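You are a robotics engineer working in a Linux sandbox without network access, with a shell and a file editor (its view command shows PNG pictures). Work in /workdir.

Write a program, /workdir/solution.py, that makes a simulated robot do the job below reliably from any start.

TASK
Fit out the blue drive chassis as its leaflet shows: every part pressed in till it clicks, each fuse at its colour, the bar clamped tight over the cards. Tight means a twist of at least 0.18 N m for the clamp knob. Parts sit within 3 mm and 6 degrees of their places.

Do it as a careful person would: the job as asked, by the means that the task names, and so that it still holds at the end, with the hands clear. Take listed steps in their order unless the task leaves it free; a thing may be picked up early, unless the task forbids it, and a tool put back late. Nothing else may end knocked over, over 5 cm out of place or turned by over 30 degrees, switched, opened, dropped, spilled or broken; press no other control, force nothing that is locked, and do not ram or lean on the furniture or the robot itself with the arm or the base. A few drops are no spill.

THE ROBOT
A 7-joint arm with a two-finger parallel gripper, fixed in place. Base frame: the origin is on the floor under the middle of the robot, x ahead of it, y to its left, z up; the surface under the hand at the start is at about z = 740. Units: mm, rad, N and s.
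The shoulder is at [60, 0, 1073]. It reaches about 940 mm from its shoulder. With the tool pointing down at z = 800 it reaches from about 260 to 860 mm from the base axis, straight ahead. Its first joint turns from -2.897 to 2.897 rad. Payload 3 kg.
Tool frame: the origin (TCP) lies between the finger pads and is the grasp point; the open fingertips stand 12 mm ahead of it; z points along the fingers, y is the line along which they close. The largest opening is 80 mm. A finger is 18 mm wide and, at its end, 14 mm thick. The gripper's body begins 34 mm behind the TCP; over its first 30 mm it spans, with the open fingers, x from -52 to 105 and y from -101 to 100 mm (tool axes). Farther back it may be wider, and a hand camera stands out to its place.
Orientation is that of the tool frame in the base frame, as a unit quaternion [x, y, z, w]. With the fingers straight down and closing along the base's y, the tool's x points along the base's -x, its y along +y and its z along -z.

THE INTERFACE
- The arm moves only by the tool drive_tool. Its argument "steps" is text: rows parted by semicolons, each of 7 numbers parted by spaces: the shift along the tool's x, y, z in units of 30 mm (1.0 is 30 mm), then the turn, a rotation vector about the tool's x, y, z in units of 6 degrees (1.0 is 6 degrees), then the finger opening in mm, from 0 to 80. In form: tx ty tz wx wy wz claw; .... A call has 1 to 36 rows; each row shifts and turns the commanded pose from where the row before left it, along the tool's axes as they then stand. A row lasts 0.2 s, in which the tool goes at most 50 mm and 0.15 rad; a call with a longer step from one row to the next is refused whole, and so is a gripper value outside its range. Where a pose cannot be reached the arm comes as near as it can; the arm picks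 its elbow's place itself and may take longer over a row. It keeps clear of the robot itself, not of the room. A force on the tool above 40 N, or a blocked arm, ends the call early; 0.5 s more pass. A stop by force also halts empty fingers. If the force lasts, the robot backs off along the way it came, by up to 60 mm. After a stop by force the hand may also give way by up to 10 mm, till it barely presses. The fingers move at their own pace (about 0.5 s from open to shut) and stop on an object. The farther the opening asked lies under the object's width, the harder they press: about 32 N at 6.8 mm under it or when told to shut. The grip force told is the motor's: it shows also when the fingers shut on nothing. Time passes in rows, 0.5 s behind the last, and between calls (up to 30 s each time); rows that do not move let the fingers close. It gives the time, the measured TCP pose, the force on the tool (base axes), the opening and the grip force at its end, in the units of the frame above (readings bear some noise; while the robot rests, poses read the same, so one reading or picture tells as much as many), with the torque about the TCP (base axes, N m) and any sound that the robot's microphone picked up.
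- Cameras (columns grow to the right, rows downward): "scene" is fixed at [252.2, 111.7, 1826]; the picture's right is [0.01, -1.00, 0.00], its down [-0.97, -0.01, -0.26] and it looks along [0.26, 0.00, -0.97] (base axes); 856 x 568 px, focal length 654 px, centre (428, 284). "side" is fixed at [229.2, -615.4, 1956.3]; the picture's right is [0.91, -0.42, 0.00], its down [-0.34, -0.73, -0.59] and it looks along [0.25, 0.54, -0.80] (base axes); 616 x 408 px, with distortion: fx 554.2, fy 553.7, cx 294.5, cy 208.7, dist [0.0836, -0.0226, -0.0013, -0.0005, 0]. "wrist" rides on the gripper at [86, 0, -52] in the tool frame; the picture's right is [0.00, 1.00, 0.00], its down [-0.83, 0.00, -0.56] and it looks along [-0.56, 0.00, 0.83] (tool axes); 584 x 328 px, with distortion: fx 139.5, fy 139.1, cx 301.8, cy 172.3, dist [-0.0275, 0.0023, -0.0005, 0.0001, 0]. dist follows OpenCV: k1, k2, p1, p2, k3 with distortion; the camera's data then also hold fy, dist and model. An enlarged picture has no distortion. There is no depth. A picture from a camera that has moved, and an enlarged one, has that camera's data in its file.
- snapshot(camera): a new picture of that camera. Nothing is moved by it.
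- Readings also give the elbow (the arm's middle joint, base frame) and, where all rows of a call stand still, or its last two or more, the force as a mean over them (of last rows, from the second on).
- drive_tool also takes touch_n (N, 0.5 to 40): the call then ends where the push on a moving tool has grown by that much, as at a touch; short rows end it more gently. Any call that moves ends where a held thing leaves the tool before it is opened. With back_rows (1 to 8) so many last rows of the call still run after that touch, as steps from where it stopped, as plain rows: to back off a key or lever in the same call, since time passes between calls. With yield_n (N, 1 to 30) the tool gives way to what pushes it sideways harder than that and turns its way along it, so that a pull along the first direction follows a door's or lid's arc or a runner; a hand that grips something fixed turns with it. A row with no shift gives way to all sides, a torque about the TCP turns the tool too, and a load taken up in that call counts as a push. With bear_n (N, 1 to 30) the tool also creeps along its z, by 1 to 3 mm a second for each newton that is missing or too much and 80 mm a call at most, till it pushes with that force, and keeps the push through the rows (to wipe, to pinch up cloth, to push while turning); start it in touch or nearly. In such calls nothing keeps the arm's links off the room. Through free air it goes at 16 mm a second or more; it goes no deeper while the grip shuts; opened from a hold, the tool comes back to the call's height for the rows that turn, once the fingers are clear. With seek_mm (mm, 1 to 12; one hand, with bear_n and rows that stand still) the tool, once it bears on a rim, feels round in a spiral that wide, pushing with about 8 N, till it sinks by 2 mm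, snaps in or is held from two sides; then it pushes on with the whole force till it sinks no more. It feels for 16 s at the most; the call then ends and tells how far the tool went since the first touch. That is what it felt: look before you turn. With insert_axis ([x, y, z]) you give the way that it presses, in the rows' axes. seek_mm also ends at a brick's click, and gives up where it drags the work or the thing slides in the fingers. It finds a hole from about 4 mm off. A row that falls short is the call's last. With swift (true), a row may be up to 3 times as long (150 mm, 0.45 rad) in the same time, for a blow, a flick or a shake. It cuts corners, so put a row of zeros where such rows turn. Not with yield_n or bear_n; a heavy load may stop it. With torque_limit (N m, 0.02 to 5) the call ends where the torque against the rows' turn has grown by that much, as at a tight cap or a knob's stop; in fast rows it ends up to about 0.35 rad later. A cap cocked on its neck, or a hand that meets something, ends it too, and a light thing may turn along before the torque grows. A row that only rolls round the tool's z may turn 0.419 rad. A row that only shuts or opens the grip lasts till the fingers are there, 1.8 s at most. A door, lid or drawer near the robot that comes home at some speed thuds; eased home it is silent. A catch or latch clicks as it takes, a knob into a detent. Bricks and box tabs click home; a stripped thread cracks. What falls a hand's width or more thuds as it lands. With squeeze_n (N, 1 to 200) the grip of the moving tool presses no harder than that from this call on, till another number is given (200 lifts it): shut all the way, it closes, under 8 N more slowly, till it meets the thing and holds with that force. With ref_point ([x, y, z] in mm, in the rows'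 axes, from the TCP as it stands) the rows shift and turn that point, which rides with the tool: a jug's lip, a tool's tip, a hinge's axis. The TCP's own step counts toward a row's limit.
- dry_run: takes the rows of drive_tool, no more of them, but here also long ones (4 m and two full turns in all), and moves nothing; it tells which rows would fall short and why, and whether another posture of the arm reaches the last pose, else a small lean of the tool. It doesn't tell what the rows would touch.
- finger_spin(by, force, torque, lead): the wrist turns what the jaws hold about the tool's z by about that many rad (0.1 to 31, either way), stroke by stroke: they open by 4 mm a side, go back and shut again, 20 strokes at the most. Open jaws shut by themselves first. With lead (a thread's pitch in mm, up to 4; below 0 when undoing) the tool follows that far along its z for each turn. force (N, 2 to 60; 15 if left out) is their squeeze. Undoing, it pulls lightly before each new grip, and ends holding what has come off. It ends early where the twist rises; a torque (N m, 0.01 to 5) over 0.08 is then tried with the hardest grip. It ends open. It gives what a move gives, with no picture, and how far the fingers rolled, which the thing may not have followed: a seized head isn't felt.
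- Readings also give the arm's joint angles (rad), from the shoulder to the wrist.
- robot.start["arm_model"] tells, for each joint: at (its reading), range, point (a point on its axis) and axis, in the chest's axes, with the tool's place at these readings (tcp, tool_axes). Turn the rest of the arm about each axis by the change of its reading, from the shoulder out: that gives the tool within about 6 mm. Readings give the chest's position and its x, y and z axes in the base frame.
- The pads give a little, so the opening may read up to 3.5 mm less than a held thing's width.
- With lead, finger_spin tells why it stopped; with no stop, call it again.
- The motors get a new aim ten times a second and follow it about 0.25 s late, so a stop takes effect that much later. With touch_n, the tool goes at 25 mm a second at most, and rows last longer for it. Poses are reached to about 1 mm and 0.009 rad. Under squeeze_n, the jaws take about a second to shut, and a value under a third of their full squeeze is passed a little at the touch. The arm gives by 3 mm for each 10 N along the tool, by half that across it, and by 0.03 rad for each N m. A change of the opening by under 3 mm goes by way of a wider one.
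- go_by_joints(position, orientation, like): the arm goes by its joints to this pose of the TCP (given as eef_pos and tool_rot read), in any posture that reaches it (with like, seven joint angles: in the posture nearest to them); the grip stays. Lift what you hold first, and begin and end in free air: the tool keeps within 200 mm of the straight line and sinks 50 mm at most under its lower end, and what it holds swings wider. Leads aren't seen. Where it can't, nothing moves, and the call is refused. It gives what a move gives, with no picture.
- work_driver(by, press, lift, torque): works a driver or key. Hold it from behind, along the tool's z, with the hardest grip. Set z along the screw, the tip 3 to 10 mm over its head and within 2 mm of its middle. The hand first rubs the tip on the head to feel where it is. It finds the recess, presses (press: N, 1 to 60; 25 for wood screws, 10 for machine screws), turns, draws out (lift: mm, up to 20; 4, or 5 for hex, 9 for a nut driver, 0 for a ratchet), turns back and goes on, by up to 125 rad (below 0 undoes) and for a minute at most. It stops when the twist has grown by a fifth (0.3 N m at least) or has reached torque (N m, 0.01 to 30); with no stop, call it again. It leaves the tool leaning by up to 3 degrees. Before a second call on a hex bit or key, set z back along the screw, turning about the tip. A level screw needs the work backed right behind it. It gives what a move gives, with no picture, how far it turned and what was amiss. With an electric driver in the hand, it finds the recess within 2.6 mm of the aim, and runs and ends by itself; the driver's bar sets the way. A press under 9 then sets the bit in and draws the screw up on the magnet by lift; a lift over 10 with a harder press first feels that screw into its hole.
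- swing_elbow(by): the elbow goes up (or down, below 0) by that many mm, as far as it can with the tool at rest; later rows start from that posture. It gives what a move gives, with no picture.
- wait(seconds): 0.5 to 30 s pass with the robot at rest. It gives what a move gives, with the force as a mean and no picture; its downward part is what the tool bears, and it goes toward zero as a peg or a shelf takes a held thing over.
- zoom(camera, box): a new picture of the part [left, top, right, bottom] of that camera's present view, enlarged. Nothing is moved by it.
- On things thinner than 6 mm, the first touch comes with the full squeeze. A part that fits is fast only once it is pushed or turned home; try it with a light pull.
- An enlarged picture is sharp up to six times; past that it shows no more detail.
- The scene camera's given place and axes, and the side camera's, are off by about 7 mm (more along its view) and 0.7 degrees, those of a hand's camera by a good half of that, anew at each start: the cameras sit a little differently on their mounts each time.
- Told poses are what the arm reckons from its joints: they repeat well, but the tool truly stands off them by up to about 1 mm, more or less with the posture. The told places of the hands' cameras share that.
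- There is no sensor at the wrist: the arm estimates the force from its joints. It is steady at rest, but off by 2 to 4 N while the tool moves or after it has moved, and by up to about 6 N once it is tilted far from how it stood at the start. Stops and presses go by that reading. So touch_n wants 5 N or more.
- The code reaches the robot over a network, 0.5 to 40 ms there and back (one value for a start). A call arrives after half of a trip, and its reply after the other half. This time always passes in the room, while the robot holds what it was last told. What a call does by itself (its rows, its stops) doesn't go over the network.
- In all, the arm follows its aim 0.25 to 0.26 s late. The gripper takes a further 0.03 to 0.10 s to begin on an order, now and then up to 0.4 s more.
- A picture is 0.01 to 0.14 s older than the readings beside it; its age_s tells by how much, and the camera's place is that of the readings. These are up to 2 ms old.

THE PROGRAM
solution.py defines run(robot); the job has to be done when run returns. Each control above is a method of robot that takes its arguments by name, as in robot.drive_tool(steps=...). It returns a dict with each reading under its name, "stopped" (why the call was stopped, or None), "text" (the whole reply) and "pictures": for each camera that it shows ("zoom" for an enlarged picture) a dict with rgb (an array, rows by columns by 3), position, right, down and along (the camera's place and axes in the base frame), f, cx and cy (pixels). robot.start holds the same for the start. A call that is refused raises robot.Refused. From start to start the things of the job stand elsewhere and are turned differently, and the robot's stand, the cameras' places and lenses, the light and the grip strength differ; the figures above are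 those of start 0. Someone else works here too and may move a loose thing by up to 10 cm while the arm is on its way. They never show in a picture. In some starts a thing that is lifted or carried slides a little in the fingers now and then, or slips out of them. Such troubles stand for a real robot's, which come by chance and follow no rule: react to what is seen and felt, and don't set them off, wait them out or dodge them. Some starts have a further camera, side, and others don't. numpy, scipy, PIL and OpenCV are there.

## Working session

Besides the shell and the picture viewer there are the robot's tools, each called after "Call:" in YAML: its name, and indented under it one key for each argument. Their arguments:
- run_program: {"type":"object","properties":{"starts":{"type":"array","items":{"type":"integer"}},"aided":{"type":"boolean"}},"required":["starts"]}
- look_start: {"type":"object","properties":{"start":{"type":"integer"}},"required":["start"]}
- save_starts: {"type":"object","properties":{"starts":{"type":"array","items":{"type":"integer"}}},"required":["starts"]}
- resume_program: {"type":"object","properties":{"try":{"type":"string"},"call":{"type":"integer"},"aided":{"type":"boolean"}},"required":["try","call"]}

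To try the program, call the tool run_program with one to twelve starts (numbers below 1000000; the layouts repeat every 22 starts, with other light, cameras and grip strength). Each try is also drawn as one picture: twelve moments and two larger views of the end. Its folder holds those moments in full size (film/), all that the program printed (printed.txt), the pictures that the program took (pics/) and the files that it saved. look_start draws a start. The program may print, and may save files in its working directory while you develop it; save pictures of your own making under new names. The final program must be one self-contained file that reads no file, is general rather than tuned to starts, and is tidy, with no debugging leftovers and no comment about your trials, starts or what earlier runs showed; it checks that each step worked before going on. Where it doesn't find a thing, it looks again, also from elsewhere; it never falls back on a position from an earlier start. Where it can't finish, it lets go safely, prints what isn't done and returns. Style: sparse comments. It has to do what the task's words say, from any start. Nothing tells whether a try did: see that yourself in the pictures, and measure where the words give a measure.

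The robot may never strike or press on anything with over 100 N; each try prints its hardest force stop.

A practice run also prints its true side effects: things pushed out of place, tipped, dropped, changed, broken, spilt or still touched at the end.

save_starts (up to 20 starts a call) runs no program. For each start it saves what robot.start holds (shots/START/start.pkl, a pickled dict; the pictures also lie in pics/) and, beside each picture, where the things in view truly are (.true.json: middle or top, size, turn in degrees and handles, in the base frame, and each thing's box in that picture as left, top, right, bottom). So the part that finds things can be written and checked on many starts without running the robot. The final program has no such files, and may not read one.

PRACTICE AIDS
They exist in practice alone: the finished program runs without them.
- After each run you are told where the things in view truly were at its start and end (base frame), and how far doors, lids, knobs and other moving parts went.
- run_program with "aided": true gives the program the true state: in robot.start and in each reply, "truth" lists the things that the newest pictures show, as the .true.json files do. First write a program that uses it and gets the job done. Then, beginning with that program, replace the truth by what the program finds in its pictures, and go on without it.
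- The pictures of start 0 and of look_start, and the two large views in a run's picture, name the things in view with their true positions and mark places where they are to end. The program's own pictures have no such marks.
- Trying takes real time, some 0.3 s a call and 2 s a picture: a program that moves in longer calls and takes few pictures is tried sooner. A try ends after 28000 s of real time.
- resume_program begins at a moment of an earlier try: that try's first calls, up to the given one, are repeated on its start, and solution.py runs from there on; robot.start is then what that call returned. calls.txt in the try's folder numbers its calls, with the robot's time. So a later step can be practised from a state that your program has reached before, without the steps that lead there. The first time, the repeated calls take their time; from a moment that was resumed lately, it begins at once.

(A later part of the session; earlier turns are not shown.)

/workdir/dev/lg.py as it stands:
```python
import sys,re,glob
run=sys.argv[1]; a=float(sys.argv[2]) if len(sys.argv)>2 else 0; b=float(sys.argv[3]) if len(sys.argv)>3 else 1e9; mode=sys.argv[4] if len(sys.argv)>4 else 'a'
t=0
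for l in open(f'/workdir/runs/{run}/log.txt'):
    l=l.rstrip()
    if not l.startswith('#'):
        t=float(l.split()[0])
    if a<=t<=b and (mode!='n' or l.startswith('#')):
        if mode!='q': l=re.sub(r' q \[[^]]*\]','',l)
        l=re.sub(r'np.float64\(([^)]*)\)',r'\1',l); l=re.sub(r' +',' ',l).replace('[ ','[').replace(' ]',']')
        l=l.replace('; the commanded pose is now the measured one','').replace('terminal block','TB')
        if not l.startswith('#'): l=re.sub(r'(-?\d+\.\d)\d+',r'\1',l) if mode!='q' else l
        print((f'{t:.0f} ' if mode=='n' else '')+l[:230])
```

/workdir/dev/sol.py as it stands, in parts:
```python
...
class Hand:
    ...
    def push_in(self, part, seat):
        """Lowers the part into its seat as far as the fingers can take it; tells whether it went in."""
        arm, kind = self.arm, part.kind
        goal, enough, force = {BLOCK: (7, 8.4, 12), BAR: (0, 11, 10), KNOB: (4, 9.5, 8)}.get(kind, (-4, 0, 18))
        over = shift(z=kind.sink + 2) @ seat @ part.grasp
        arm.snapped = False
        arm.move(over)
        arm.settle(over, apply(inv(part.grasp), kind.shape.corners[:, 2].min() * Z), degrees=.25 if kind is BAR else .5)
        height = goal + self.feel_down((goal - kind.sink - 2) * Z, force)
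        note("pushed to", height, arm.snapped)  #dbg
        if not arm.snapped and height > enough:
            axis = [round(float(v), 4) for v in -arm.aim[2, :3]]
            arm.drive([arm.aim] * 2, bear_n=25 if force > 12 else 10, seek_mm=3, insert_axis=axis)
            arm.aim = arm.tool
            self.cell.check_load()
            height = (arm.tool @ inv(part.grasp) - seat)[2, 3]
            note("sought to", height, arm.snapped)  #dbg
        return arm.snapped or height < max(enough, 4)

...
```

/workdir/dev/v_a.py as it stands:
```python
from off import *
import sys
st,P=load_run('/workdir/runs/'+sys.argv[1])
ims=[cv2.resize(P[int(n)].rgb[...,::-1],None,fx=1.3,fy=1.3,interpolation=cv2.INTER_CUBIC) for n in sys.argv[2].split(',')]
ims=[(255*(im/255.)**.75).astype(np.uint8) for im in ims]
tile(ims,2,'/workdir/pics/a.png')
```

```bash
cd /workdir; cat src/30_vision.py src/40_finding.py
```

```text
# ---------------------------------------------------------------- pictures

HUES = {"green": (127, 24, .2), "yellow": (47, 9, .45), "orange": (23, 7, .5), "red": (3, 10, .4), "blue": (220, 18, .35)}


class Picture:
    """One picture, with its camera's pose (x right, y down, z along the view)."""

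    def __init__(self, data):
        self.rgb = np.ascontiguousarray(data["rgb"])
        self.size = np.array(self.rgb.shape[1::-1])
        self.f = data["f"]
        self.centre = np.array([data["cx"], data["cy"]]) - .5
        self.bend = data["dist"][:2] if data.get("dist") is not None else (0, 0)
        axes = np.column_stack([data["right"], data["down"], data["along"]])
        self.told = pose(Rotation.from_matrix(axes).as_matrix(), data["position"])
        self.T = self.told
        self.hand, self.masks = [], {}

    @property
    def eye(self):
        return self.T[:3, 3]

    def pixels(self, local):
        flat = local[..., :2] / np.maximum(local[..., 2:], 1e-3)
        if self.bend[0]:
            r2 = np.minimum((flat ** 2).sum(-1, keepdims=True), 9)
            flat = flat * (1 + self.bend[0] * r2 + self.bend[1] * r2 ** 2)
        return flat * self.f + self.centre

    def project(self, points):
        return self.pixels((points - self.eye) @ self.T[:3, :3])

    def rays(self, pixels):
        return np.dstack([(pixels - self.centre) / self.f, np.ones(pixels.shape[:2])]) @ self.T[:3, :3].T

    def inside(self, pixels, border=0):
        return ((pixels >= border) & (pixels <= self.size - 1 - border)).all(-1)

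    def scale(self, point):
        """Pixels per mm at the point."""
        return self.f / max((point - self.eye) @ self.T[:3, 2], 1.)

    def shows(self, point, radius):
        return self.inside(self.project(point), radius * self.scale(point))

    def read(self, image, points):
        return sample(image, self.project(points))

    @cached_property
    def smooth(self):
        return cv2.GaussianBlur(np.sqrt(self.rgb.astype(np.float32) + 8), (0, 0), .9)

    @cached_property
    def tones(self):
        """Hue, saturation and brightness, with the table as the measure of grey."""
        rgb = cv2.GaussianBlur(self.rgb.astype(np.float32) + 1, (0, 0), .7)
        some, cast = rgb[::4, ::4].reshape(-1, 3), np.ones(3)
        for limit in (.3, .15, .08):
            paleness = np.ptp(some / cast, axis=1) / some.max(1) + (some.mean(1) < 50)
            grey = some[paleness <= max(limit, np.percentile(paleness, 3))]
            cast = np.median(grey / grey.mean(1, keepdims=True), 0)
        white = (cast * np.percentile(grey.mean(1), 60)).astype(np.float32)
        return cv2.split(cv2.cvtColor(rgb / white, cv2.COLOR_RGB2HSV))

    def mask(self, *colours):
        """How surely (0 to 1) each pixel has one of the colours."""
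        hue, saturation, value = self.tones
        for colour in set(colours) - set(self.masks):
            if colour == "dark":
                sure = np.minimum((.66 - value) / .2, (.3 - saturation) / .1)
            else:
                middle, width, least = HUES[colour]
                off = abs((hue - middle + 180) % 360 - 180)
                sure = np.minimum(np.minimum(2.5 - 2 * off / width, 2 * saturation / least - 1.3), value / .1 - 1.2)
            self.masks[colour] = np.clip(sure, 0, 1)
        return np.max([self.masks[colour] for colour in colours], 0)

    def edge_profiles(self, pixels, normals, reach):
        """Edge strength across each expected edge, in half pixels from -reach to reach."""
        steps = np.arange(-reach - 1, reach + 1.01, .5)
        line = pixels[:, None] + normals[:, None] * steps[:, None]
        along = normals[:, None, ::-1] * (1, -1)
        tone = sum(sample(self.smooth, line + k * along) for k in (-3, -1.5, 0, 1.5, 3)) / 5
        return steps[1:-1], norm(tone[:, 2:] - tone[:, :-2], axis=2)

    def nearest_edges(self, pixels, normals, reach):
        steps, strength = self.edge_profiles(pixels, normals, reach)
        inner = strength[:, 1:-1]
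        peaks = (inner >= strength[:, 2:]) & (inner > strength[:, :-2])
        merit = np.sqrt(inner) * peaks * np.exp(-.5 * (steps[1:-1] / (.7 * reach)) ** 2)
        i, j = np.arange(len(pixels)), merit.argmax(1) + 1
        a, b, c = strength[i, j - 1], strength[i, j], strength[i, j + 1]
        found = merit.max(1) > 0
        offset = steps[j] + found * .25 * (a - c) / np.minimum(a - 2 * b + c, -1e-6)
        return offset, b * found


def sample(image, pixels):
    pixels = np.asarray(pixels, np.float32)
    table = pixels.reshape(-1, pixels.shape[-2], 2)
    values = cv2.remap(image, table, None, cv2.INTER_LINEAR, borderMode=cv2.BORDER_REPLICATE)
    return values.reshape(pixels.shape[:-1] + image.shape[2:])


def grid(x0, x1, y0, y1, step, level=0.):
    xs, ys = np.meshgrid(np.arange(x0, x1, step), np.arange(y0, y1, step), indexing="ij")
    return np.stack([xs, ys, np.full(xs.shape, level)], -1).astype(np.float32)


def visible_edges(shape, T, picture, others=()):
    """The shape's edge points in view, with their pixels and their normals in the picture."""
    camera = inv(T) @ picture.T
    eye = camera[:3, 3]
    points, along = shape.edges_from(eye)
    local = (points - eye) @ camera[:3, :3]
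    keep = np.flatnonzero(picture.inside(picture.pixels(local), 4) & (local[:, 2] > 10))
    keep = keep[first_hit(shape.solids, eye, points[keep] - eye, .5) > 1]
    keep = keep[first_hit([*others, *picture.hand], picture.eye, apply(T, points[keep]) - picture.eye) > 1]
    pixels = picture.pixels(local[keep])
    tangent = unit(picture.pixels(local[keep] + .1 * along[keep] @ camera[:3, :3]) - pixels)
    return points[keep], pixels, tangent[:, ::-1] * (-1, 1)


def edge_equations(shape, T, picture, reach, others=()):
    """How far each edge lies off, and how that changes with the shape's and the camera's pose."""
    points, pixels, normals = visible_edges(shape, T, picture, others)
    if len(points) < 3:
        return np.zeros(0), np.zeros((0, 12))
    camera = inv(T) @ picture.T
    local = (points - camera[:3, 3]) @ camera[:3, :3]
    span = reach * picture.f / np.median(local[:, 2])
    offset, strength = picture.nearest_edges(pixels, normals, max(2, round(span)))
    slope = np.column_stack([normals, -(normals * local[:, :2]).sum(1) / local[:, 2]])
    slope *= picture.f / local[:, 2:]
    own = slope @ camera[:3, :3].T
    rates = np.hstack([own, np.cross(points, own), -slope, -np.cross(local, slope)])
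    found, noise = strength > .12, max(.5, span / 4)
    return offset[found] / noise, rates[found] / noise


def robust_step(offsets, rates, drift, spread, tolerance=1.):
    """The change that fits the edges best, given how far from the prior the pose already is."""
    step, prior = np.zeros(len(drift)), 1 / np.asarray(spread) ** 2
    for scale in np.r_[np.geomspace(tolerance, 1, 4), 1, 1, 1, 1]:
        weight = .1 / (1 + ((offsets - rates @ step) / scale) ** 2) ** 1.5
        normal = rates.T @ (rates * weight[:, None]) + np.diag(prior)
        step = np.linalg.solve(normal, rates.T @ (weight * offsets) - prior * drift)
    return step


def fit(shape, T, pictures, spread, reaches=(2.5, 1.5, 1, .7), others=()):
    """Refines a pose on the edges in the pictures; spread is its doubt in mm and rad, in its own axes.

    Several pictures may each be off by a little. Returns the pose, and the pose as each one shows it.
    """
    first, count = T, len(pictures)
    play, doubt = np.zeros((count, 3)), np.r_[spread, np.full(3 * count, .6 if count > 1 else .01)]
    for reach in reaches:
        offsets, rates = [], []
        for i, picture in enumerate(pictures):
            offset, rate = edge_equations(shape, T @ shift(*play[i]), picture, reach, others)
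            offsets.append(offset)
            rates.append(np.hstack([rate[:, :6], np.kron(np.eye(count)[i], rate[:, :3])]))
        drift = np.r_[untwist(inv(first) @ T), play.ravel()]
        step = robust_step(np.concatenate(offsets), np.concatenate(rates), drift, doubt)
        T, play = T @ twist(step[:6]), play + step[6:].reshape(-1, 3)
    return T, [T @ shift(*own) for own in play]


def support(shape, T, picture, others=(), within=.4):
    """For each edge point in view, how well (0 to 1) the picture bears it out."""
    points, pixels, normals = visible_edges(shape, T, picture, others)
    if len(points) < 3:
        return np.zeros(0)
    slack = max(.8, within * picture.scale(apply(T, points.mean(0))))
    offset, strength = picture.nearest_edges(pixels, normals, round(2.5 * slack))
    return np.exp(-.5 * (offset / slack) ** 2) * np.clip(strength / .2 - .4, 0, 1)


def agreement(shape, poses, pictures, others=()):
    marks = np.concatenate([support(shape, T, picture, others) for T, picture in zip(poses, pictures)])
    return marks.sum() / (len(marks) + 15)


def slide_onto(shape, T, picture, reach, others=()):
    """Shifts a pose on the level, by up to reach, to where its edges fit best."""
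    points, pixels, normals = visible_edges(shape, T, picture, others)
    if len(points) < 3:
        return T
    points = apply(T, points)
    scale = picture.scale(points.mean(0))
    steps, strength = picture.edge_profiles(pixels, normals, round(1.5 * reach * scale))
    strength = ndimage.gaussian_filter1d(np.minimum(strength, .8), max(.7 * scale, 1), axis=1)
    rates = np.array([((picture.project(points + axis) - pixels) * normals).sum(1) for axis in (X, Y)])
    moves = grid(-reach, reach + .1, -reach, reach + .1, max(.5, reach / 15)).reshape(-1, 3)
    index = np.clip(((moves[:, :2] @ rates - steps[0]) * 2).round().astype(int), 0, len(steps) - 1)
    return shift(*moves[strength[np.arange(len(points)), index].sum(1).argmax()]) @ T


def best_match(features, template, points, yaws):
    """Slides a template, turned to each yaw, over features that were read at a grid of points."""
    best, step = (-np.inf, None), points[1, 0, 0] - points[0, 0, 0]
    for yaw in yaws:
        patch = template(yaw, step).astype(np.float32)
        half = len(patch) // 2
        padded = cv2.copyMakeBorder(features, half, half, half, half, cv2.BORDER_CONSTANT)
        _, score, _, (j, i) = cv2.minMaxLoc(cv2.matchTemplate(padded, patch, cv2.TM_CCORR))
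        if score > best[0]:
            best = (score, shift(*points[i, j]) @ turn(Z, yaw))
    return best


def chassis_template(yaw, step):
    half = step * int(190 / step)
    x, y, _ = np.moveaxis(grid(-half, half + .1, -half, half + .1, step) @ turn(Z, yaw)[:3, :3], -1, 0)
    rim = np.maximum(abs(x) - 98, abs(y) - 150)
    labels = (abs(x + 22) < 10) & (abs(y - 98) < 40)
    fittings = (abs(x - CAGE_X) < 45) & (abs(y) < 78) | (abs(x - ROW_X) < 17) | labels
    green = 1. * ((rim < -8) & ~fittings) - ((rim > 4) & (rim < 25))
    blue = 1.5 * (abs(rim) < 8) - .3 * (rim < -15)
    return np.dstack([green, blue, 6. * labels]) * step ** 2


def spot_chassis(picture, points, yaws):
    """The chassis by its colours: a blue rim round a green board with warm labels."""
    colours = picture.read(picture.rgb, points) * picture.inside(picture.project(points))[..., None]
    r, g, b = np.moveaxis(colours.astype(np.float32), -1, 0)
    total = r + g + b + 30
    features = [8 * (g - np.maximum(r, b)) / total, 8 * (b - np.maximum(r, g)) / total, 4 * (r - b) / total - .5]
    return best_match(np.clip(np.dstack(features), 0, 1), chassis_template, points, yaws)


def finger_offset(picture, opening):
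    """How far to the tool's side the fingers appear, by their mirror symmetry."""
    face = grid(opening / 2 + 3, opening / 2 + 17, -6, 9, .25, 9)[..., (2, 0, 1)]

    def likeness(aside):
        left, right = (picture.read(picture.smooth, apply(picture.tool @ shift(y=aside), face * (1, way, 1)))
                       for way in (1, -1))
        return (np.diff(left, axis=0) * np.diff(right, axis=0)).sum()

    return max(np.arange(-2.5, 2.5, .05), key=likeness)


def calibrate(pictures, frame, lens, pivot, pinned=False):
    """Fits the chassis frame and the hand camera's mounting error to pictures of the chassis.

    Each picture's pose has to be right within a few mm; all are then set from the result.
    If pinned, the pivot (a point in the camera's frame) keeps its column in the picture.
    """
    first, hub = frame, shift(*pivot)
    spread = np.r_[30, 30, 10, .001, .001, .1, .01 if pinned else 4, 4, 5, .008, .008, .008]
    for reach in (2, 1.5, 1, .7, .7):
        offsets, rates = [], []
        for picture in pictures:
            offset, rate = edge_equations(CHASSIS, np.eye(4), picture, reach)
            reckoned = inv(frame) @ picture.told @ lens
            offsets.append(offset + rate[:, 6:] @ untwist(inv(reckoned) @ picture.T))
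            rates.append(np.hstack([rate[:, :9], rate[:, 9:] - np.cross(pivot, rate[:, 6:9])]))
        drift = np.r_[untwist(inv(first) @ frame), untwist(inv(hub) @ lens @ hub)]
        drift[3:5] = swing(frame[2, :3], Z)[:2]
        drift[6] *= not pinned
        step = robust_step(np.concatenate(offsets), np.concatenate(rates), drift, spread, 20 if reach == 2 else 1)
        frame, lens = frame @ twist(step[:6]), lens @ hub @ twist(step[6:]) @ inv(hub)
        for picture in pictures:
            picture.T = inv(frame) @ picture.told @ lens
    return frame, lens


# ---------------------------------------------------------------- finding things

FAR = 2000.


def disc(radius):
    return cv2.getStructuringElement(cv2.MORPH_ELLIPSE, (2 * int(round(radius)) + 1,) * 2)


def edge_map(pictures, points):
    """Edges that the pictures agree on at a level grid of points, as doubled directions."""
    total, count = 0, 0
    for picture in pictures:
        tone = picture.read(picture.smooth, points)
        dx, dy = (cv2.Sobel(tone, cv2.CV_32F, *order) / 8 for order in ((0, 1), (1, 0)))
        doubled = np.dstack([(dx * dx - dy * dy).sum(2), 2 * (dx * dy).sum(2)])
        seen = picture.inside(picture.project(points), 3)[..., None]
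        total, count = total + seen * doubled / (norm(doubled, axis=2, keepdims=True) + .03), count + seen
    return (total / (count + .5)).astype(np.float32)


def spot_flat(shape, level, pictures, points, yaws):
    """The place of a flat thing, by the edges of its top."""
    spots, along, first, second, _ = shape.samples
    on_top = spots[:, 2] > spots[:, 2].max() - .5

    def template(yaw, step):
        half = int(norm(spots, axis=1).max() / step) + 4
        patch = np.zeros((2 * half + 1, 2 * half + 1, 2), np.float32)
        i, j, _ = (apply(turn(Z, yaw), spots[on_top]) / step + half).round().astype(int).T
        x, y, _ = apply(turn(Z, yaw), along[on_top]).T
        np.add.at(patch, (i, j), -np.column_stack([x * x - y * y, 2 * x * y]))
        return cv2.GaussianBlur(patch, (0, 0), 1)

    edges = edge_map(pictures, points * (1, 1, 0) + level * Z)
    edges[CHASSIS.solids[2].outside(points * (1, 1, 0)) < 6] = 0
    _, T = best_match(edges, template, points * (1, 1, 0), yaws)
    return shift(z=level - spots[:, 2].max()) @ T


def clue_maps(kind, point, picture, others):
    """Round a point of a picture: how well each pixel suits an outline, an inner edge or the inside."""
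    half = int(norm(kind.shape.corners - kind.middle, axis=1).max()) + 28
    scale, centre = picture.scale(point), picture.project(point)
    pixels = (centre + scale * grid(-half, half + 1, -half, half + 1, 1)[..., :2]).astype(np.float32)
    blur = max(.45 * scale, .1)
    tone = sample(cv2.GaussianBlur(picture.smooth, (0, 0), blur), pixels)
    colour = cv2.morphologyEx(sample(cv2.GaussianBlur(picture.mask(*kind.colours), (0, 0), blur), pixels), cv2.MORPH_CLOSE, disc(3))
    rays = picture.rays(pixels)
    depth = first_hit([*others, *picture.hand], picture.eye, rays.reshape(-1, 3)).reshape(pixels.shape[:2])
    hidden = (depth < picture.f / scale - 6) | ~picture.inside(pixels)
    slopes = [cv2.Sobel(tone, cv2.CV_32F, *order) / 8 for order in ((0, 1), (1, 0))]
    rims, inner = [], []
    for x, y in ring(0, 0, 1, 16):
        edge = norm(x * slopes[0] + y * slopes[1], axis=2)
        edge = cv2.GaussianBlur(edge / (edge + .2), (0, 0), 1)
        inside, outside = (ndimage.shift(colour, (way * x, way * y), order=1, mode="nearest") for way in (2, -2))
        rims.append(.7 * edge + .6 * inside - .4 * outside)
        inner.append(.4 * edge + .6 * colour)
    maps = np.array(rims + inner + [.6 * colour])
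    maps[:, hidden] = .35
    return maps, centre, scale


def rough_poses(kind, point, pictures, others, floors):
    """The poses near a point that suit the pictures best: some upright, some lying, some leaning."""
    attitudes = kind.attitudes
    spots, along, first, second = (np.einsum("nij,pj->npi", attitudes[:, :3, :3], v) for v in kind.outline)
    heights = apply(attitudes, kind.middle)[:, 2]
    views = []
    for picture in pictures:
        maps, centre, scale = clue_maps(kind, point, picture, others)
        sight, size = unit(picture.eye - point), maps.shape[1]
        flat = np.array([picture.project(point + axis) - centre for axis in (X, Y, Z)]) / scale
        a, b = first @ sight, second @ sight
        normal = (along @ flat)[..., ::-1] * (1, -1)
        normal *= np.sign((normal * ((first + second) @ flat)).sum(-1, keepdims=True))
        layer = (np.arctan2(normal[..., 1], normal[..., 0]) * 8 / np.pi).round().astype(int) % 16
        layer = np.where(a * b < 0, layer, np.where(a > 0, layer + 16, 32))
        weight = np.where(a * b < 0, 1, .35).astype(np.float32)
        cells = ((picture.project(point + spots) - centre) / scale).round().astype(int) + size // 2
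        views.append((maps.ravel(), (layer * size + cells[..., 0]) * size + cells[..., 1], weight / weight.sum(1)[:, None], flat, size))

    def rate(which, places):
        total = 0
        for maps, index, weight, flat, size in views:
            moves = np.clip(((places - point) @ flat).round().astype(int), -25, 25) @ (size, 1)
            total += np.einsum("nmp,np->nm", maps.take(index[which, None] + moves[..., None], mode="clip"), weight[which])
        return total / len(views)

    around = grid(-12, 13, -12, 13, 3).reshape(-1, 3) + point * (1, 1, 0)
    around = np.concatenate([around + floor * Z for floor in floors])
    upright, level = attitudes[:, 2, 2] > .999, abs(attitudes[:, 2, :3]).max(1) > .999
    poses = []
    for group, count in ((upright, 3), (level & ~upright, 6), (~level, 10)):
        which = np.flatnonzero(group)
        places = around + heights[which, None, None] * Z
        for step, kept in ((2, 200), (1.5, 100), (1, 50), (0, 50)):
            scores = np.concatenate([rate(which[i:i + 20], places[i:i + 20]) for i in range(0, len(which), 20)])
            best = np.argsort(-scores.max(1))[:kept]
            which, found = which[best], places[best, scores[best].argmax(1)]
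            places = found[:, None] + step * np.array(list(product((-1, 0, 1), repeat=3)))
        for i, place in zip(which, found):
            T = shift(*place - heights[i] * Z) @ attitudes[i]
            if len(poses) < count and not any(alike(kind, T, other) for other in poses):
                poses.append(T)
    return poses


def alike(kind, A, B):
    """Whether the body fills much the same space in both poses."""
    half = np.array(kind.size) / 2
    corners = apply(inv(A) @ B, kind.shape.solids[0].corners) - kind.middle
    return (abs(corners) - half).max() < 2.6


def paintwork(kind, poses, pictures, others):
    """Above zero where print and holes show as expected, below it where the faces look wrong."""
    total, count = 0, 20
    for T, picture in zip(poses, pictures):
        points, normals, marked = kind.faces
        points, blockers = apply(T, points), [*others, *picture.hand, *kind.shape.placed(T)[1:]]
        seen = (unit(picture.eye - points) @ T[:3, :3] * normals).sum(1) > .35
        seen &= picture.inside(picture.project(points))
        seen[seen] = first_hit(blockers, picture.eye, points[seen] - picture.eye) > 1
        for normal in np.unique(normals[seen], axis=0):
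            face = seen & (normals @ normal > 0)
            value = picture.read(picture.tones[2], points[face])
            foreign = np.clip(abs(np.log(value / np.median(value))) / .3 - .5, 0, 1)
            if kind.colours:
                missing = 1 - picture.read(picture.mask(*kind.colours), points[face])
                foreign = np.maximum(foreign, missing * (.4 if "dark" in kind.colours else 1))
            total += np.where(marked[face], 2 * (foreign - .25), -foreign).sum()
            count += face.sum()
    return total / count


def refine(kind, T, pictures, others, spread=(2, 2, 2, .12, .12, .12), reaches=(2.5, 1.8, 1.2, .8, .7)):
    """The part fitted from a near pose. Its merit is about 0.8 if it is right, and under 0.4 if not."""
    T, poses = fit(kind.shape, T, pictures, spread, reaches, others)
    return Part(kind, T, agreement(kind.shape, poses, pictures, others) + paintwork(kind, poses, pictures, others))


def locate(kind, point, pictures, others, floors=(0,)):
    """The best pose for a part of this kind near the point, and its lead over the lookalikes."""
    def rank(part):
        misfit = abs(apply(part.T, kind.shape.corners)[:, 2].min() - np.array(floors)).min()
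        return part.merit + .04 * (abs(part.T[2, :3]).max() > .997) - .03 * np.clip(misfit - 1.5, 0, 4)

    best = max((refine(kind, T, pictures, others) for T in rough_poses(kind, point, pictures, others, floors)), key=rank)
    flips = [refine(kind, best.T @ turned, pictures, others, reaches=(1.5, 1, .7)) for turned in kind.lookalikes]
    flips.sort(key=rank, reverse=True)
    return flips[0], rank(flips[0]) - rank(flips[1])


def close_merit(kind, T, picture, others=()):
    """How well one close picture bears a pose out. The edges across it count most, as they tell the height."""
    across = abs(visible_edges(kind.shape, T, picture, others)[2][:, 1]) > .7
    if len(across) < 3:
        return 0.
    merit = .4 * paintwork(kind, [T], [picture], others) if kind in SMALL_PARTS else 0
    for which, within, weight in ((across, .5, .7), (~across, .9, .3)):
        merit += weight * support(kind.shape, T, picture, others, within)[which].sum() / (which.sum() + 4)
    return merit


def held_pose(kind, grasp, picture):
    """A held part's merit and pose: as the grasp has it, unless the picture clearly shows otherwise."""
    closing, upward = abs(grasp[:3, 1]), (picture.tool @ inv(grasp))[2, :3] ** 2
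    spread = np.r_[.35 + .1 * closing + upward * (1 - closing), .008 + .03 * closing]
    down, crosswise = unit(picture.tool[2, :3] * (-1, 0, -1)), unit(np.cross(apply(inv(picture.tool), picture.eye), Y))

    def trial(slide, angle, doubt):
        start = picture.tool @ shift(*slide) @ turn(Y, angle) @ inv(grasp)
        T, _ = fit(kind.shape, start, [picture], spread, (2, 1.2, .8, .6))
        return close_merit(kind, T, picture) - doubt, T

    best = trial(0 * Z, 0, 0)
    slides = [(mm * down, 0, .04 + .006 * mm) for mm in (2, 4, 6, 8, 10, 13)]
    others = [(mm * crosswise, angle, .12 + .01 * abs(mm) + .1 * bool(angle) + .002 * abs(angle))
              for mm, angle in product((-5, -2.5, 0, 2.5, 5), range(-28, 29, 7))]
    for slide, angle, doubt in slides + others:
        if best[0] + doubt < .85:
            best = max(best, trial(slide, angle, doubt), key=lambda found: found[0])
    return best


def depth_image(picture, solids):
    """For each pixel, the distance along the view to the nearest solid."""
    pixels = grid(.5, picture.size[0], .5, picture.size[1], 2)[..., :2].swapaxes(0, 1)
    rays = picture.rays(pixels)
    depth = np.minimum(first_hit([*solids, *picture.hand], picture.eye, rays.reshape(-1, 3)), FAR)
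    return cv2.resize(depth.reshape(pixels.shape[:2]).astype(np.float32), picture.size, interpolation=cv2.INTER_NEAREST)


def hull(pictures, images, depths, points):
    """At each point, the mean of the images over the pictures that see it, and how many do."""
    total, count = 0, 0
    for picture, image, depth in zip(pictures, images, depths):
        pixels = picture.project(points)
        seen = picture.inside(pixels, 2) & ((points - picture.eye) @ picture.T[:3, 2] < sample(depth, pixels) + 2)
        total, count = total + seen * sample(image, pixels), count + seen
    return total / np.maximum(count, 1), count


def unexplained(colour, picture, depth):
    """The colour's mask, weakened where the chassis itself or what is fitted there accounts for it."""
    rays = picture.rays(np.dstack(np.meshgrid(*map(np.arange, picture.size))))
    x, y, z = np.moveaxis(picture.eye + depth[..., None] * rays, -1, 0)
    chassis = (np.maximum(abs(x) - 97, abs(y) - 148.3) < 5 * (colour == "blue")) & (depth < FAR)
    board = chassis & (abs(z - BOARD_TOP) < 1.5)
    own = {kind.colours[0]: (abs(x + 24) < 14) & (abs(y - label) < 14) for kind, label in zip(FUSES, FUSE_YS)}
    own["green"] |= ~board & ((y < -38) | (z > SOCKET_TOP + 2))
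    weight = np.where(chassis & own.get(colour, ~board), .5, 1).astype(np.float32)
    if colour == "green" and board.any():
        value = picture.tones[2]
        weight[chassis] *= np.clip(2.5 * value[chassis] / np.median(value[board]) - 2.8, .2, 1)
    return weight * picture.mask(colour)


def blobs(colour, pictures, depths, area, levels):
    """Part-sized patches of a colour that the pictures agree on, as (strength, point), the best first."""
    images = []
    for picture, depth in zip(pictures, depths):
        mask = unexplained(colour, picture, depth)
        closed = cv2.morphologyEx(mask, cv2.MORPH_CLOSE, disc(3 * picture.f / picture.eye[2]))
        lettering = np.clip(closed - mask - .4, 0, 1) * (picture.tones[2] > .8) * (colour == "dark")
        images.append(closed + 2 * cv2.GaussianBlur(lettering, (0, 0), 2))
    layers = []
    for level in levels:
        mean, count = hull(pictures, images, depths, area + level * Z)
        layers.append(cv2.GaussianBlur((mean ** 2 * np.minimum(count, 2) / 2).astype(np.float32), (0, 0), 1.7))
    layers = np.array(layers)
    flat = ndimage.gaussian_filter(layers.max(0) + layers.mean(0), 1) / 2
    strength, found = flat - 1.2 * ndimage.gaussian_filter(flat, 9), []
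    while strength.max() > .04:
        i, j = np.unravel_index(strength.argmax(), strength.shape)
        found.append((strength[i, j], area[i, j] + Z * np.average(levels, weights=layers[:, i, j] ** 2)))
        strength[norm(area - area[i, j], axis=2) < 17] = 0
    return found


def clutter_map(pictures, solids, earlier):
    """Heights of what is neither bare table nor one of the solids; the earlier ones where it is not shown."""
    area = grid(*np.column_stack([Ground.CORNER, Ground.CORNER + Ground.SIZE]).ravel() + 1.5, 4)
    shaded = Ground(solids).under(area, 12) > 12
    shaded = cv2.dilate(shaded.astype(np.uint8), disc(3)) > 0
    vivid, odd, depths = [], [], []
    for picture in pictures:
        _, saturation, value = picture.tones
        for images, foreign in ((vivid, (saturation > .35) & (value > .3)), (odd, (saturation > .13) | (value < .4))):
            images.append(cv2.dilate(cv2.morphologyEx(foreign.astype(np.float32), cv2.MORPH_OPEN, disc(1)), disc(1)))
        explained = cv2.erode(depth_image(picture, solids), disc(4 * picture.f / picture.eye[2]))
        depths.append(np.where(explained < FAR, 0, FAR).astype(np.float32))
    heights = np.zeros(area.shape[:2], np.float32)
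    for level in range(2, 50, 5):
        (sure, count), (likely, _) = (hull(pictures, images, depths, area + level * Z) for images in (vivid, odd))
        heights[(np.where(shaded, sure, likely) > .8) & (count > 1)] = level + 4
    shown = sum(picture.inside(picture.project(area)) for picture in pictures)
    heights = np.where(shown < 2, np.minimum(earlier[::4, ::4], 55), heights)
    return cv2.resize(heights, Ground.SIZE[::-1], interpolation=cv2.INTER_NEAREST)
```

```bash
cd /workdir/dev; python3 v_a.py 019_start27 148,149,150,151
```

```text
(no output)
```

View /workdir/pics/a.png

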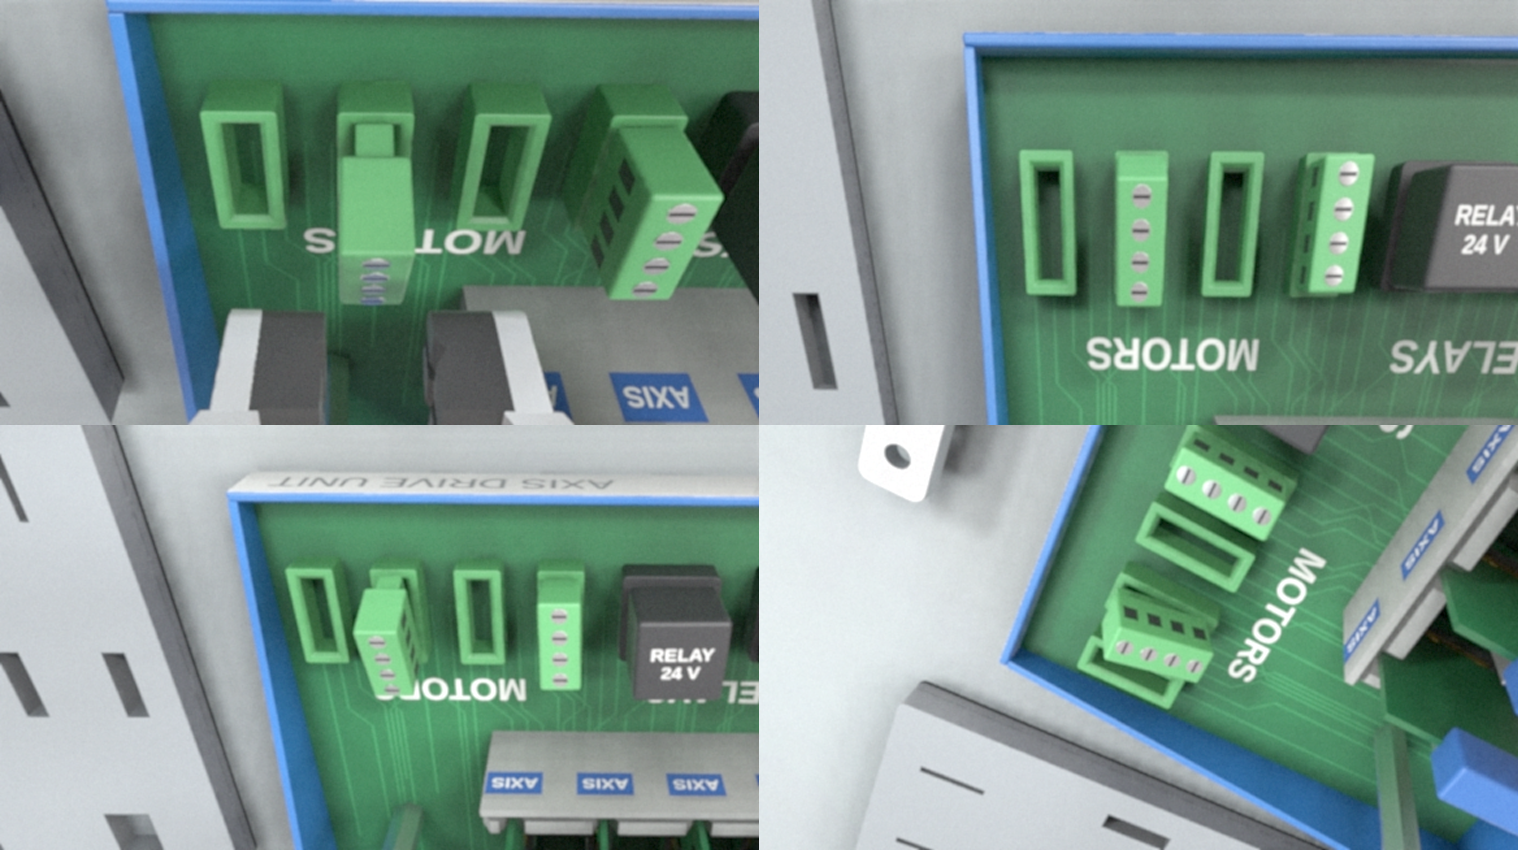

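```bash
cd /workdir; for r in 018_start1 018_start9 019_start27 019_start34 019_start42 015_start10 015_start2 015_start6 015_start8; do echo "== $r"; python3 dev/lg.py $r 0 9999 n | grep -E "pushed|sought|seen|pressed|DONE|TROUBLE" | awk '{ $2=""; printf "%s | ", $0; if ($3=="DONE") printf "\n" }' | sed -e 's/pushed to/P/g; s/sought to/S/g; s/False/F/g; s/True/T/g; s/  / /g' | grep -v card | cut -c1-420; done
```

```text
== 018_start1
405 P 0.9 F | 408 S -1.03 T | 410 DONE yellow fuse 86.49 | 
437 P 0.49 T | 440 DONE green fuse 89.69 | 
555 P 0.21 T | 558 DONE orange fuse 100.87 | 
585 P 1.57 F | 589 S -0.54 T | 592 DONE relay 105.98 | 
623 P 2.33 F | 628 S -0.37 T | 630 DONE relay 111.85 | 
651 P 6.45 F | 654 seen 101 TB [-0.02 0.13 1.21 -0.18 -0.13 0.03] 0.91 | 660 pressed -0.4 T | 661 DONE TB 116.84 | 
684 P 7.43 F | 687 seen 105 TB [-0.02 0.17 0.39 -0.05 0.21 -0.06] 0.74 | 689 pressed -0.19 T | 691 DONE TB 120.19 | 
712 P 6.96 F | 714 seen 109 TB [-0.02 0.38 2.05 -0.23 0.23 -0.21] 0.89 | 716 pressed -0.21 T | 717 DONE TB 123.71 | 
731 P 7.67 F | 734 seen 113 TB [0.07 0.4 2.16 -0.24 0.17 -0.04] 0.89 | 738 pressed -0.15 T | 739 DONE TB 127.46 | 
766 P 20.01 F | 771 S 0.32 F | 773 seen 117 bar [-0.01 0.53 0.11 0.03 0.31 0.16] 0.79 | 773 DONE bar 129.31 | 
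795 P 5.82 F | 798 seen 121 knob [-0.36 0.22 5.4 -0.04 -0.1 -0.13] 0.86 | 1004 seen 122 knob [0.22 0.27 -0.21 0.11 -0.14 -0.1] 0.71 | 1004 DONE knob 134.8 | 
1046 P 4.57 F | 1048 seen 126 knob [-0.1 0.6 5.87 0.22 -0.09 -0.22] 0.79 | 1249 seen 127 knob [0.62 0.33 -0.71 -0.01 -0.23 -0.09] 0.77 | 1249 DONE knob 140.56 | 
== 018_start9
418 P 0.93 T | 420 DONE yellow fuse 92.26 | 
516 P 3.45 F | 521 S -0.25 T | 524 DONE green fuse 100.75 | 
546 P 0.38 T | 549 DONE orange fuse 104.43 | 
573 P 3.96 F | 587 S -0.33 F | 590 seen 85 relay [0.06 -0.69 -0.32 0.11 0.23 -0.28] 0.41 | 601 pressed 0.3 T | 602 DONE relay 108.11 | 
677 P 3.55 F | 683 S -1.77 T | 686 DONE relay 120.21 | 
707 P 7.0 F | 709 seen 101 TB [-0.22 -0.78 2.69 0.04 0.03 0.02] 0.77 | 713 pressed -0.17 T | 714 DONE TB 124.72 | 
736 P 8.32 F | 739 seen 105 TB [0.01 -0.51 -0.07 -0.02 -0.22 -0.07] 0.55 | 742 pressed -0.12 T | 743 DONE TB 126.9 | 
762 P 7.62 F | 764 seen 109 TB [-0.15 -0.7 2.08 0.13 0.3 -0.4] 0.9 | 767 pressed -0.23 T | 768 DONE TB 130.25 | 
792 P 7.49 F | 795 seen 113 TB [0.94 -0.04 2.38 -0.18 0.19 -0.18] 1.02 | 801 pressed -0.26 T | 802 DONE TB 132.08 | 
820 P 0.34 F | 822 seen 117 bar [0.02 -0.31 -0.44 -0.04 0.1 -0.47] 0.6 | 822 DONE bar 133.95 | 
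846 P 5.11 F | 849 seen 121 knob [0.74 -0.62 5.07 -0.05 0.04 -0.04] 0.82 | 1110 seen 122 knob [-0.26 -0.82 -0.71 0.1 0.09 -0.09] 0.88 | 1110 DONE knob 139.71 | 
1118 TROUBLE the arm fell short of a place | 1144 P 4.16 F | 1146 seen 126 knob [0.06 -0.4 6.14 -0.09 0.02 0.13] 0.85 | 1335 seen 127 knob [-0.56 -0.23 -0.51 0.02 -0.07 -0.19] 0.85 | 1335 DONE knob 146.76 | 
== 019_start27
468 P 1.11 T | 471 DONE yellow fuse 95.04 | 
553 P 3.05 F | 556 S -1.55 T | 558 DONE green fuse 105.33 | 
736 P 0.79 F | 738 S -1.55 T | 741 DONE orange fuse 126.25 | 
764 P 1.7 F | 768 S -0.82 T | 770 DONE relay 130.02 | 
794 P 2.02 F | 801 S -1.47 T | 803 DONE relay 132.61 | 
827 P 11.0 F | 834 S 8.99 F | 842 P 11.1 F | 849 S -0.4 T | 851 DONE TB 135.85 | 
882 P 7.29 F | 885 seen 148 TB [-0.04 -0.18 0.2 -0. -0.1 -0.25] 0.39 | 974 P 26.04 F | 989 S 10.59 F | 1000 P 10.63 F | 1016 S 5.92 F | 1019 seen 166 TB [0.09 -0.28 0.16 -0.02 0.19 0.08] 0.58 | 1024 pressed -4.2 T | 1025 DONE TB 178.54 | 
1073 P 10.8 F | 1090 S 19.94 F | 1097 P 10.8 F | 1114 S 20.86 F | 1114 TROUBLE the TB did not go in | 1186 P 10.9 F | 1203 S 18.86 F | 1210 P 11.0 F | 1227 S 18.91 F | 1228 TROUBLE the TB did not go in | 1271 P 7.62 F | 1273 seen 198 TB [0.13 -0.63 0.5 0.05 -0.19 -0.05] 0.81 | 1276 pressed -2.52 T | 1277 DONE TB 201.17 | 
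1458 P 7.38 F | 1460 seen 238 TB [0.09 -0.38 0.28 -0.05 -0.35 -0.14] 0.69 | 1463 pressed -2.4 T | 1464 DONE TB 234.34 | 
1485 P 2.5 F | 1488 seen 242 bar [0. -0.69 0.68 -0.03 0.08 0.3] 0.48 | 1488 DONE bar 236.0 | 
1515 P 4.78 F | 1517 seen 246 knob [0.06 -1.01 4.99 -0.13 -0.26 0.1] 0.8 | 1714 seen 247 knob [-0.35 -0.3 -0.28 -0.17 -0.08 0.08] 0.75 | 1714 DONE knob 241.1 | 
1744 P 5.25 F | 1746 seen 251 knob [0.04 -0.89 5.09 -0.13 -0.38 0.07] 0.81 | 1944 seen 252 knob [-0.9 -0.39 -0.38 -0.13 0.15 0.04] 0.83 | 1944 DONE knob 245.38 | 
== 019_start34
387 TROUBLE the yellow fuse slipped out of the fingers | 506 P 0.85 T | 509 DONE yellow fuse 93.08 | 
528 TROUBLE the green fuse slipped out of the fingers | 605 P 1.39 F | 607 S -0.83 T | 610 DONE green fuse 103.01 | 
697 P -0.04 T | 700 DONE orange fuse 111.38 | 
727 P 1.09 F | 729 S 0.37 T | 731 DONE relay 115.68 | 
752 P 10.11 F | 758 S 2.55 T | 760 DONE relay 118.11 | 
779 P 6.8 F | 781 seen 134 TB [-0.16 -0.59 2.44 0.08 0.29 0.08] 0.87 | 784 pressed 0.34 T | 786 DONE TB 122.57 | 
810 P 7.25 F | 812 seen 139 TB [-0.09 -0.59 2.69 -0.05 0.14 0.17] 0.89 | 815 pressed 0.42 T | 816 DONE TB 126.73 | 
832 P 6.68 F | 834 seen 143 TB [-0.19 -0.42 2.37 -0.02 0.25 0.07] 0.88 | 837 pressed 0.39 T | 838 DONE TB 130.57 | 
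843 TROUBLE the arm was stopped in row 10: the force on the tool passed its limit at 40 N (the readings are from after the stop) | 850 TROUBLE the arm was stopped in row 31: the force on the tool passed its limit at 40 N (the readings are from after the stop) | 858 TROUBLE the arm was stopped in row 31: the force on the tool passed its limit at 40 N (the readings are from after the stop) | 866 TROUBLE the arm was sto
1111 P 3.25 F | 1113 seen 184 bar [-0.02 -0.81 0.84 -0.08 0.52 0.3] 0.7 | 1113 DONE bar 166.48 | 
1143 P 5.39 F | 1146 seen 188 knob [0.26 -0.5 5.39 0. -0.02 -0.15] 0.82 | 1341 seen 189 knob [-0.26 -0.1 -0.19 0.04 0.02 -0.12] 0.71 | 1341 DONE knob 170.53 | 
1368 P 5.45 F | 1370 seen 193 knob [0.03 -0.31 5.84 0.02 0.1 -0.12] 0.83 | 1575 seen 194 knob [-0.21 0.05 -0.22 -0.08 -0.08 -0.2] 0.79 | 1575 DONE knob 174.68 | 
== 019_start42
399 P 0.55 T | 402 DONE yellow fuse 87.41 | 
431 P 0.75 T | 434 DONE green fuse 90.9 | 
506 TROUBLE the orange fuse slipped out of the fingers | 612 P 9.78 F | 615 S 1.2 T | 618 DONE orange fuse 107.81 | 
648 P 4.75 F | 656 S 1.23 T | 659 DONE relay 115.58 | 
672 TROUBLE the fingers did not get hold of the relay | 692 TROUBLE the fingers did not get hold of the relay | 714 TROUBLE the fingers did not get hold of the relay | 738 TROUBLE the relay did not sit in the fingers as expected | 768 P 2.15 F | 777 S -4.24 T | 779 DONE relay 138.43 | 
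805 P 6.98 F | 807 seen 141 TB [-0.17 -0.64 1.02 -0.02 0.13 0.2] 0.88 | 811 pressed -0.1 T | 812 DONE TB 143.46 | 
838 P 7.37 F | 841 seen 145 TB [-0.23 -0.6 1.07 -0.01 -0.09 -0.03] 0.9 | 844 pressed -0.08 T | 845 DONE TB 147.86 | 
899 P 8.8 F | 907 S 0.19 T | 909 DONE TB 154.25 | 
917 TROUBLE the arm was stopped at the end of its reach | 936 TROUBLE the arm was stopped at the end of its reach | 986 TROUBLE the TB slipped out of the fingers | 1076 TROUBLE the TB did not sit in the fingers as expected | 1214 P 7.15 F | 1216 seen 204 TB [-0.13 -0.92 0.04 0.05 0.28 -0.03] 0.56 | 1221 pressed -2.45 T | 1222 DONE TB 205.15 | 
1244 P 17.2 F | 1250 S -3.87 F | 1252 seen 208 bar [-0. 0.42 -2.08 0.01 -0.04 0.06] 0.49 | 1252 DONE bar 206.86 | 
1276 P 11.73 F | 1283 S 4.84 F | 1285 seen 212 knob [-0.23 -0.82 2.15 -0.28 -0.24 0.04] 0.8 | 1482 seen 213 knob [0.09 0.16 -0.58 -0.02 -0. 0.01] 0.17 | 1502 TROUBLE the knob slipped out of the fingers | 1527 TROUBLE the knob slipped out of the fingers | 1550 TROUBLE the knob slipped out of the fingers | 1578 TROUBLE the knob slipped out of the fingers | 1602 TROUBLE the arm was stopped in row 5: the force on the too
2205 TROUBLE the arm was stopped in row 4: the force on the tool passed its limit at 40 N (the readings are from after the stop) | 2258 seen 294 knob [-0.51 -0.13 -0.52 -0.16 -0.06 -0.08] 0.7 | 2258 DONE knob 284.55 | 
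== 015_start10
389 P -1.33 F | 398 pressed 0.59 T | 399 DONE yellow fuse 72.5 | 
425 P -1.67 F | 438 pressed -1.21 F | 442 pressed -1.23 F | 447 pressed -0.93 F | 582 TROUBLE no green fuse was found where it can be taken | 582 DONE green fuse 114.45 | 
644 P 0.27 F | 650 S -3.2 T | 653 DONE orange fuse 120.28 | 
674 P 1.99 F | 679 S -0.77 T | 681 DONE relay 123.48 | 
705 P 2.67 F | 710 S -1.25 T | 712 DONE relay 126.08 | 
734 P 7.01 F | 745 pressed -0.63 T | 746 DONE TB 129.49 | 
762 P 6.86 F | 772 pressed -0.58 T | 773 DONE TB 132.04 | 
790 P 7.34 F | 795 pressed -0.73 T | 796 DONE TB 136.21 | 
814 P 6.8 F | 819 pressed -0.38 T | 820 DONE TB 140.66 | 
850 P 17.02 F | 856 S -4.25 F | 858 DONE bar 144.17 | 
885 P 5.58 F | 1048 DONE knob 146.93 | 
1107 P 6.35 F | 1273 DONE knob 151.73 | 
== 015_start2
653 TROUBLE no free way to a place | 780 TROUBLE the fingers did not get hold of the yellow fuse | 826 TROUBLE the fingers did not get hold of the yellow fuse | 952 P 0.3 T | 955 DONE yellow fuse 155.12 | 
1061 P 0.63 F | 1070 S -3.2 F | 1080 pressed 5.78 F | 1084 pressed 5.6 F | 1088 pressed 5.71 F | 1136 P -3.75 F | 1142 pressed -1.31 F | 1146 pressed -1.22 F | 1149 pressed -1.53 F | 1181 P 0.17 T | 1184 DONE green fuse 180.75 | 
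1214 P 0.58 T | 1217 DONE orange fuse 186.15 | 
1245 P 1.9 F | 1250 S -0.43 T | 1252 DONE relay 189.62 | 
1278 P 6.34 F | 1290 S 0.95 F | 1298 pressed -0.25 T | 1299 DONE relay 191.03 | 
1321 P 6.97 F | 1327 pressed -0.68 T | 1328 DONE TB 195.99 | 
1353 P 6.61 F | 1362 pressed 4.71 T | 1364 DONE TB 201.54 | 
1384 P 8.46 F | 1393 P 8.37 F | 1402 P 7.99 F | 1410 pressed -0.4 T | 1411 DONE TB 203.84 | 
1470 P 7.79 F | 1476 pressed -0.75 T | 1477 DONE TB 213.37 | 
1499 P 3.14 F | 1502 DONE bar 216.29 | 
1506 TROUBLE no free way to a place | 1510 TROUBLE no free way to a place | 1514 TROUBLE no free way to a place | 1518 TROUBLE no free way to a place | 1522 TROUBLE no free way to a place | 1527 TROUBLE no free way to a place | 1534 TROUBLE no free way to a place | 1539 TROUBLE no free way to a place | 1545 TROUBLE no free way to a place | 1545 TROUBLE gave up on the knob | 1545 DONE knob 252.0 | 
1549 TROUBLE no free way to a place | 1554 TROUBLE no free way to a place | 1559 TROUBLE no free way to a place | 1564 TROUBLE no free way to a place | 1570 TROUBLE no free way to a place | 1576 TROUBLE no free way to a place | 1581 TROUBLE no free way to a place | 1587 TROUBLE no free way to a place | 1593 TROUBLE no free way to a place | 1593 TROUBLE gave up on the knob | 1593 DONE knob 293.11 | 
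== 015_start6
334 P 0.41 F | 336 S -0.85 T | 338 DONE yellow fuse 67.39 | 
509 TROUBLE no free way to a place | 582 P 1.0 F | 590 S -6.1 F | 596 pressed -4.84 F | 599 pressed -7.71 F | 605 pressed -10.78 F | 632 P 1.54 F | 638 S 2.14 F | 650 P 1.47 F | 656 S 2.39 F | 665 P 7.51 F | 670 S 2.0 F | 679 P 8.14 F | 684 S 1.78 F | 691 pressed -0.25 T | 692 DONE green fuse 103.89 | 
701 TROUBLE the orange fuse is no longer where it was | 775 P 0.12 F | 786 S -1.9 F | 793 pressed -0.21 T | 794 DONE orange fuse 111.92 | 
817 P 2.84 F | 826 S -0.13 T | 828 DONE relay 116.75 | 
890 P 3.08 F | 895 S 0.01 T | 897 DONE relay 122.83 | 
927 P 7.95 F | 934 pressed 0.95 T | 935 DONE TB 126.6 | 
953 P 7.14 F | 960 pressed -0.07 T | 961 DONE TB 129.54 | 
978 P 7.81 F | 984 pressed 0.19 T | 985 DONE TB 132.22 | 
1005 P 7.38 F | 1014 pressed 0.33 T | 1015 DONE TB 134.09 | 
1040 P 1.01 F | 1042 DONE bar 135.68 | 
1064 P 6.57 F | 1243 DONE knob 138.42 | 
1299 P 7.03 F | 1499 TROUBLE the arm was stopped in row 2: the force on the tool passed its limit at 40 N (the readings are from after the stop) | 1684 TROUBLE no knob was found where it can be taken | 1684 DONE knob 224.8 | 
== 015_start8
2745 TROUBLE the yellow fuse is no longer where it was | 2745 TROUBLE gave up on the yellow fuse | 2745 DONE yellow fuse 305.47 | 
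3084 TROUBLE gave up on the green fuse | 3084 DONE green fuse 330.73 | 
3100 TROUBLE the orange fuse is no longer where it was | 3139 P 2.16 F | 3156 S 2.71 F | 3164 P -0.14 F | 3172 pressed -5.58 F | 3178 pressed -8.15 F | 3184 pressed -11.11 F | 3207 TROUBLE the orange fuse slipped out of the fingers | 3403 TROUBLE gave up on the orange fuse | 3403 DONE orange fuse 354.32 | 
3436 P 1.12 T | 3439 DONE relay 359.74 | 
3465 P 6.33 F | 3472 S 6.73 F | 3480 P 3.11 F | 3485 S -0.02 T | 3487 DONE relay 362.36 | 
3510 P 7.14 F | 3516 pressed -0.38 T | 3517 DONE TB 366.43 | 
3534 P 6.58 F | 3542 pressed 7.14 F | 3548 pressed -0.78 T | 3549 DONE TB 368.08 | 
3570 P 6.82 F | 3577 pressed -0.45 T | 3578 DONE TB 370.79 | 
3608 P 6.66 F | 3616 pressed 7.54 F | 3620 pressed 7.68 F | 3625 pressed -0.25 T | 3626 DONE TB 376.42 | 
3650 P 16.65 F | 3653 S 0.36 F | 3656 DONE bar 378.11 | 
3681 P 5.48 F | 3873 TROUBLE the knob slipped out of the fingers | 4048 P 6.0 F | 4621 TROUBLE no knob was found where it can be taken | 4621 DONE knob 471.9 | 
4675 TROUBLE no knob was found where it can be taken | 4675 DONE knob 487.71 | 
```

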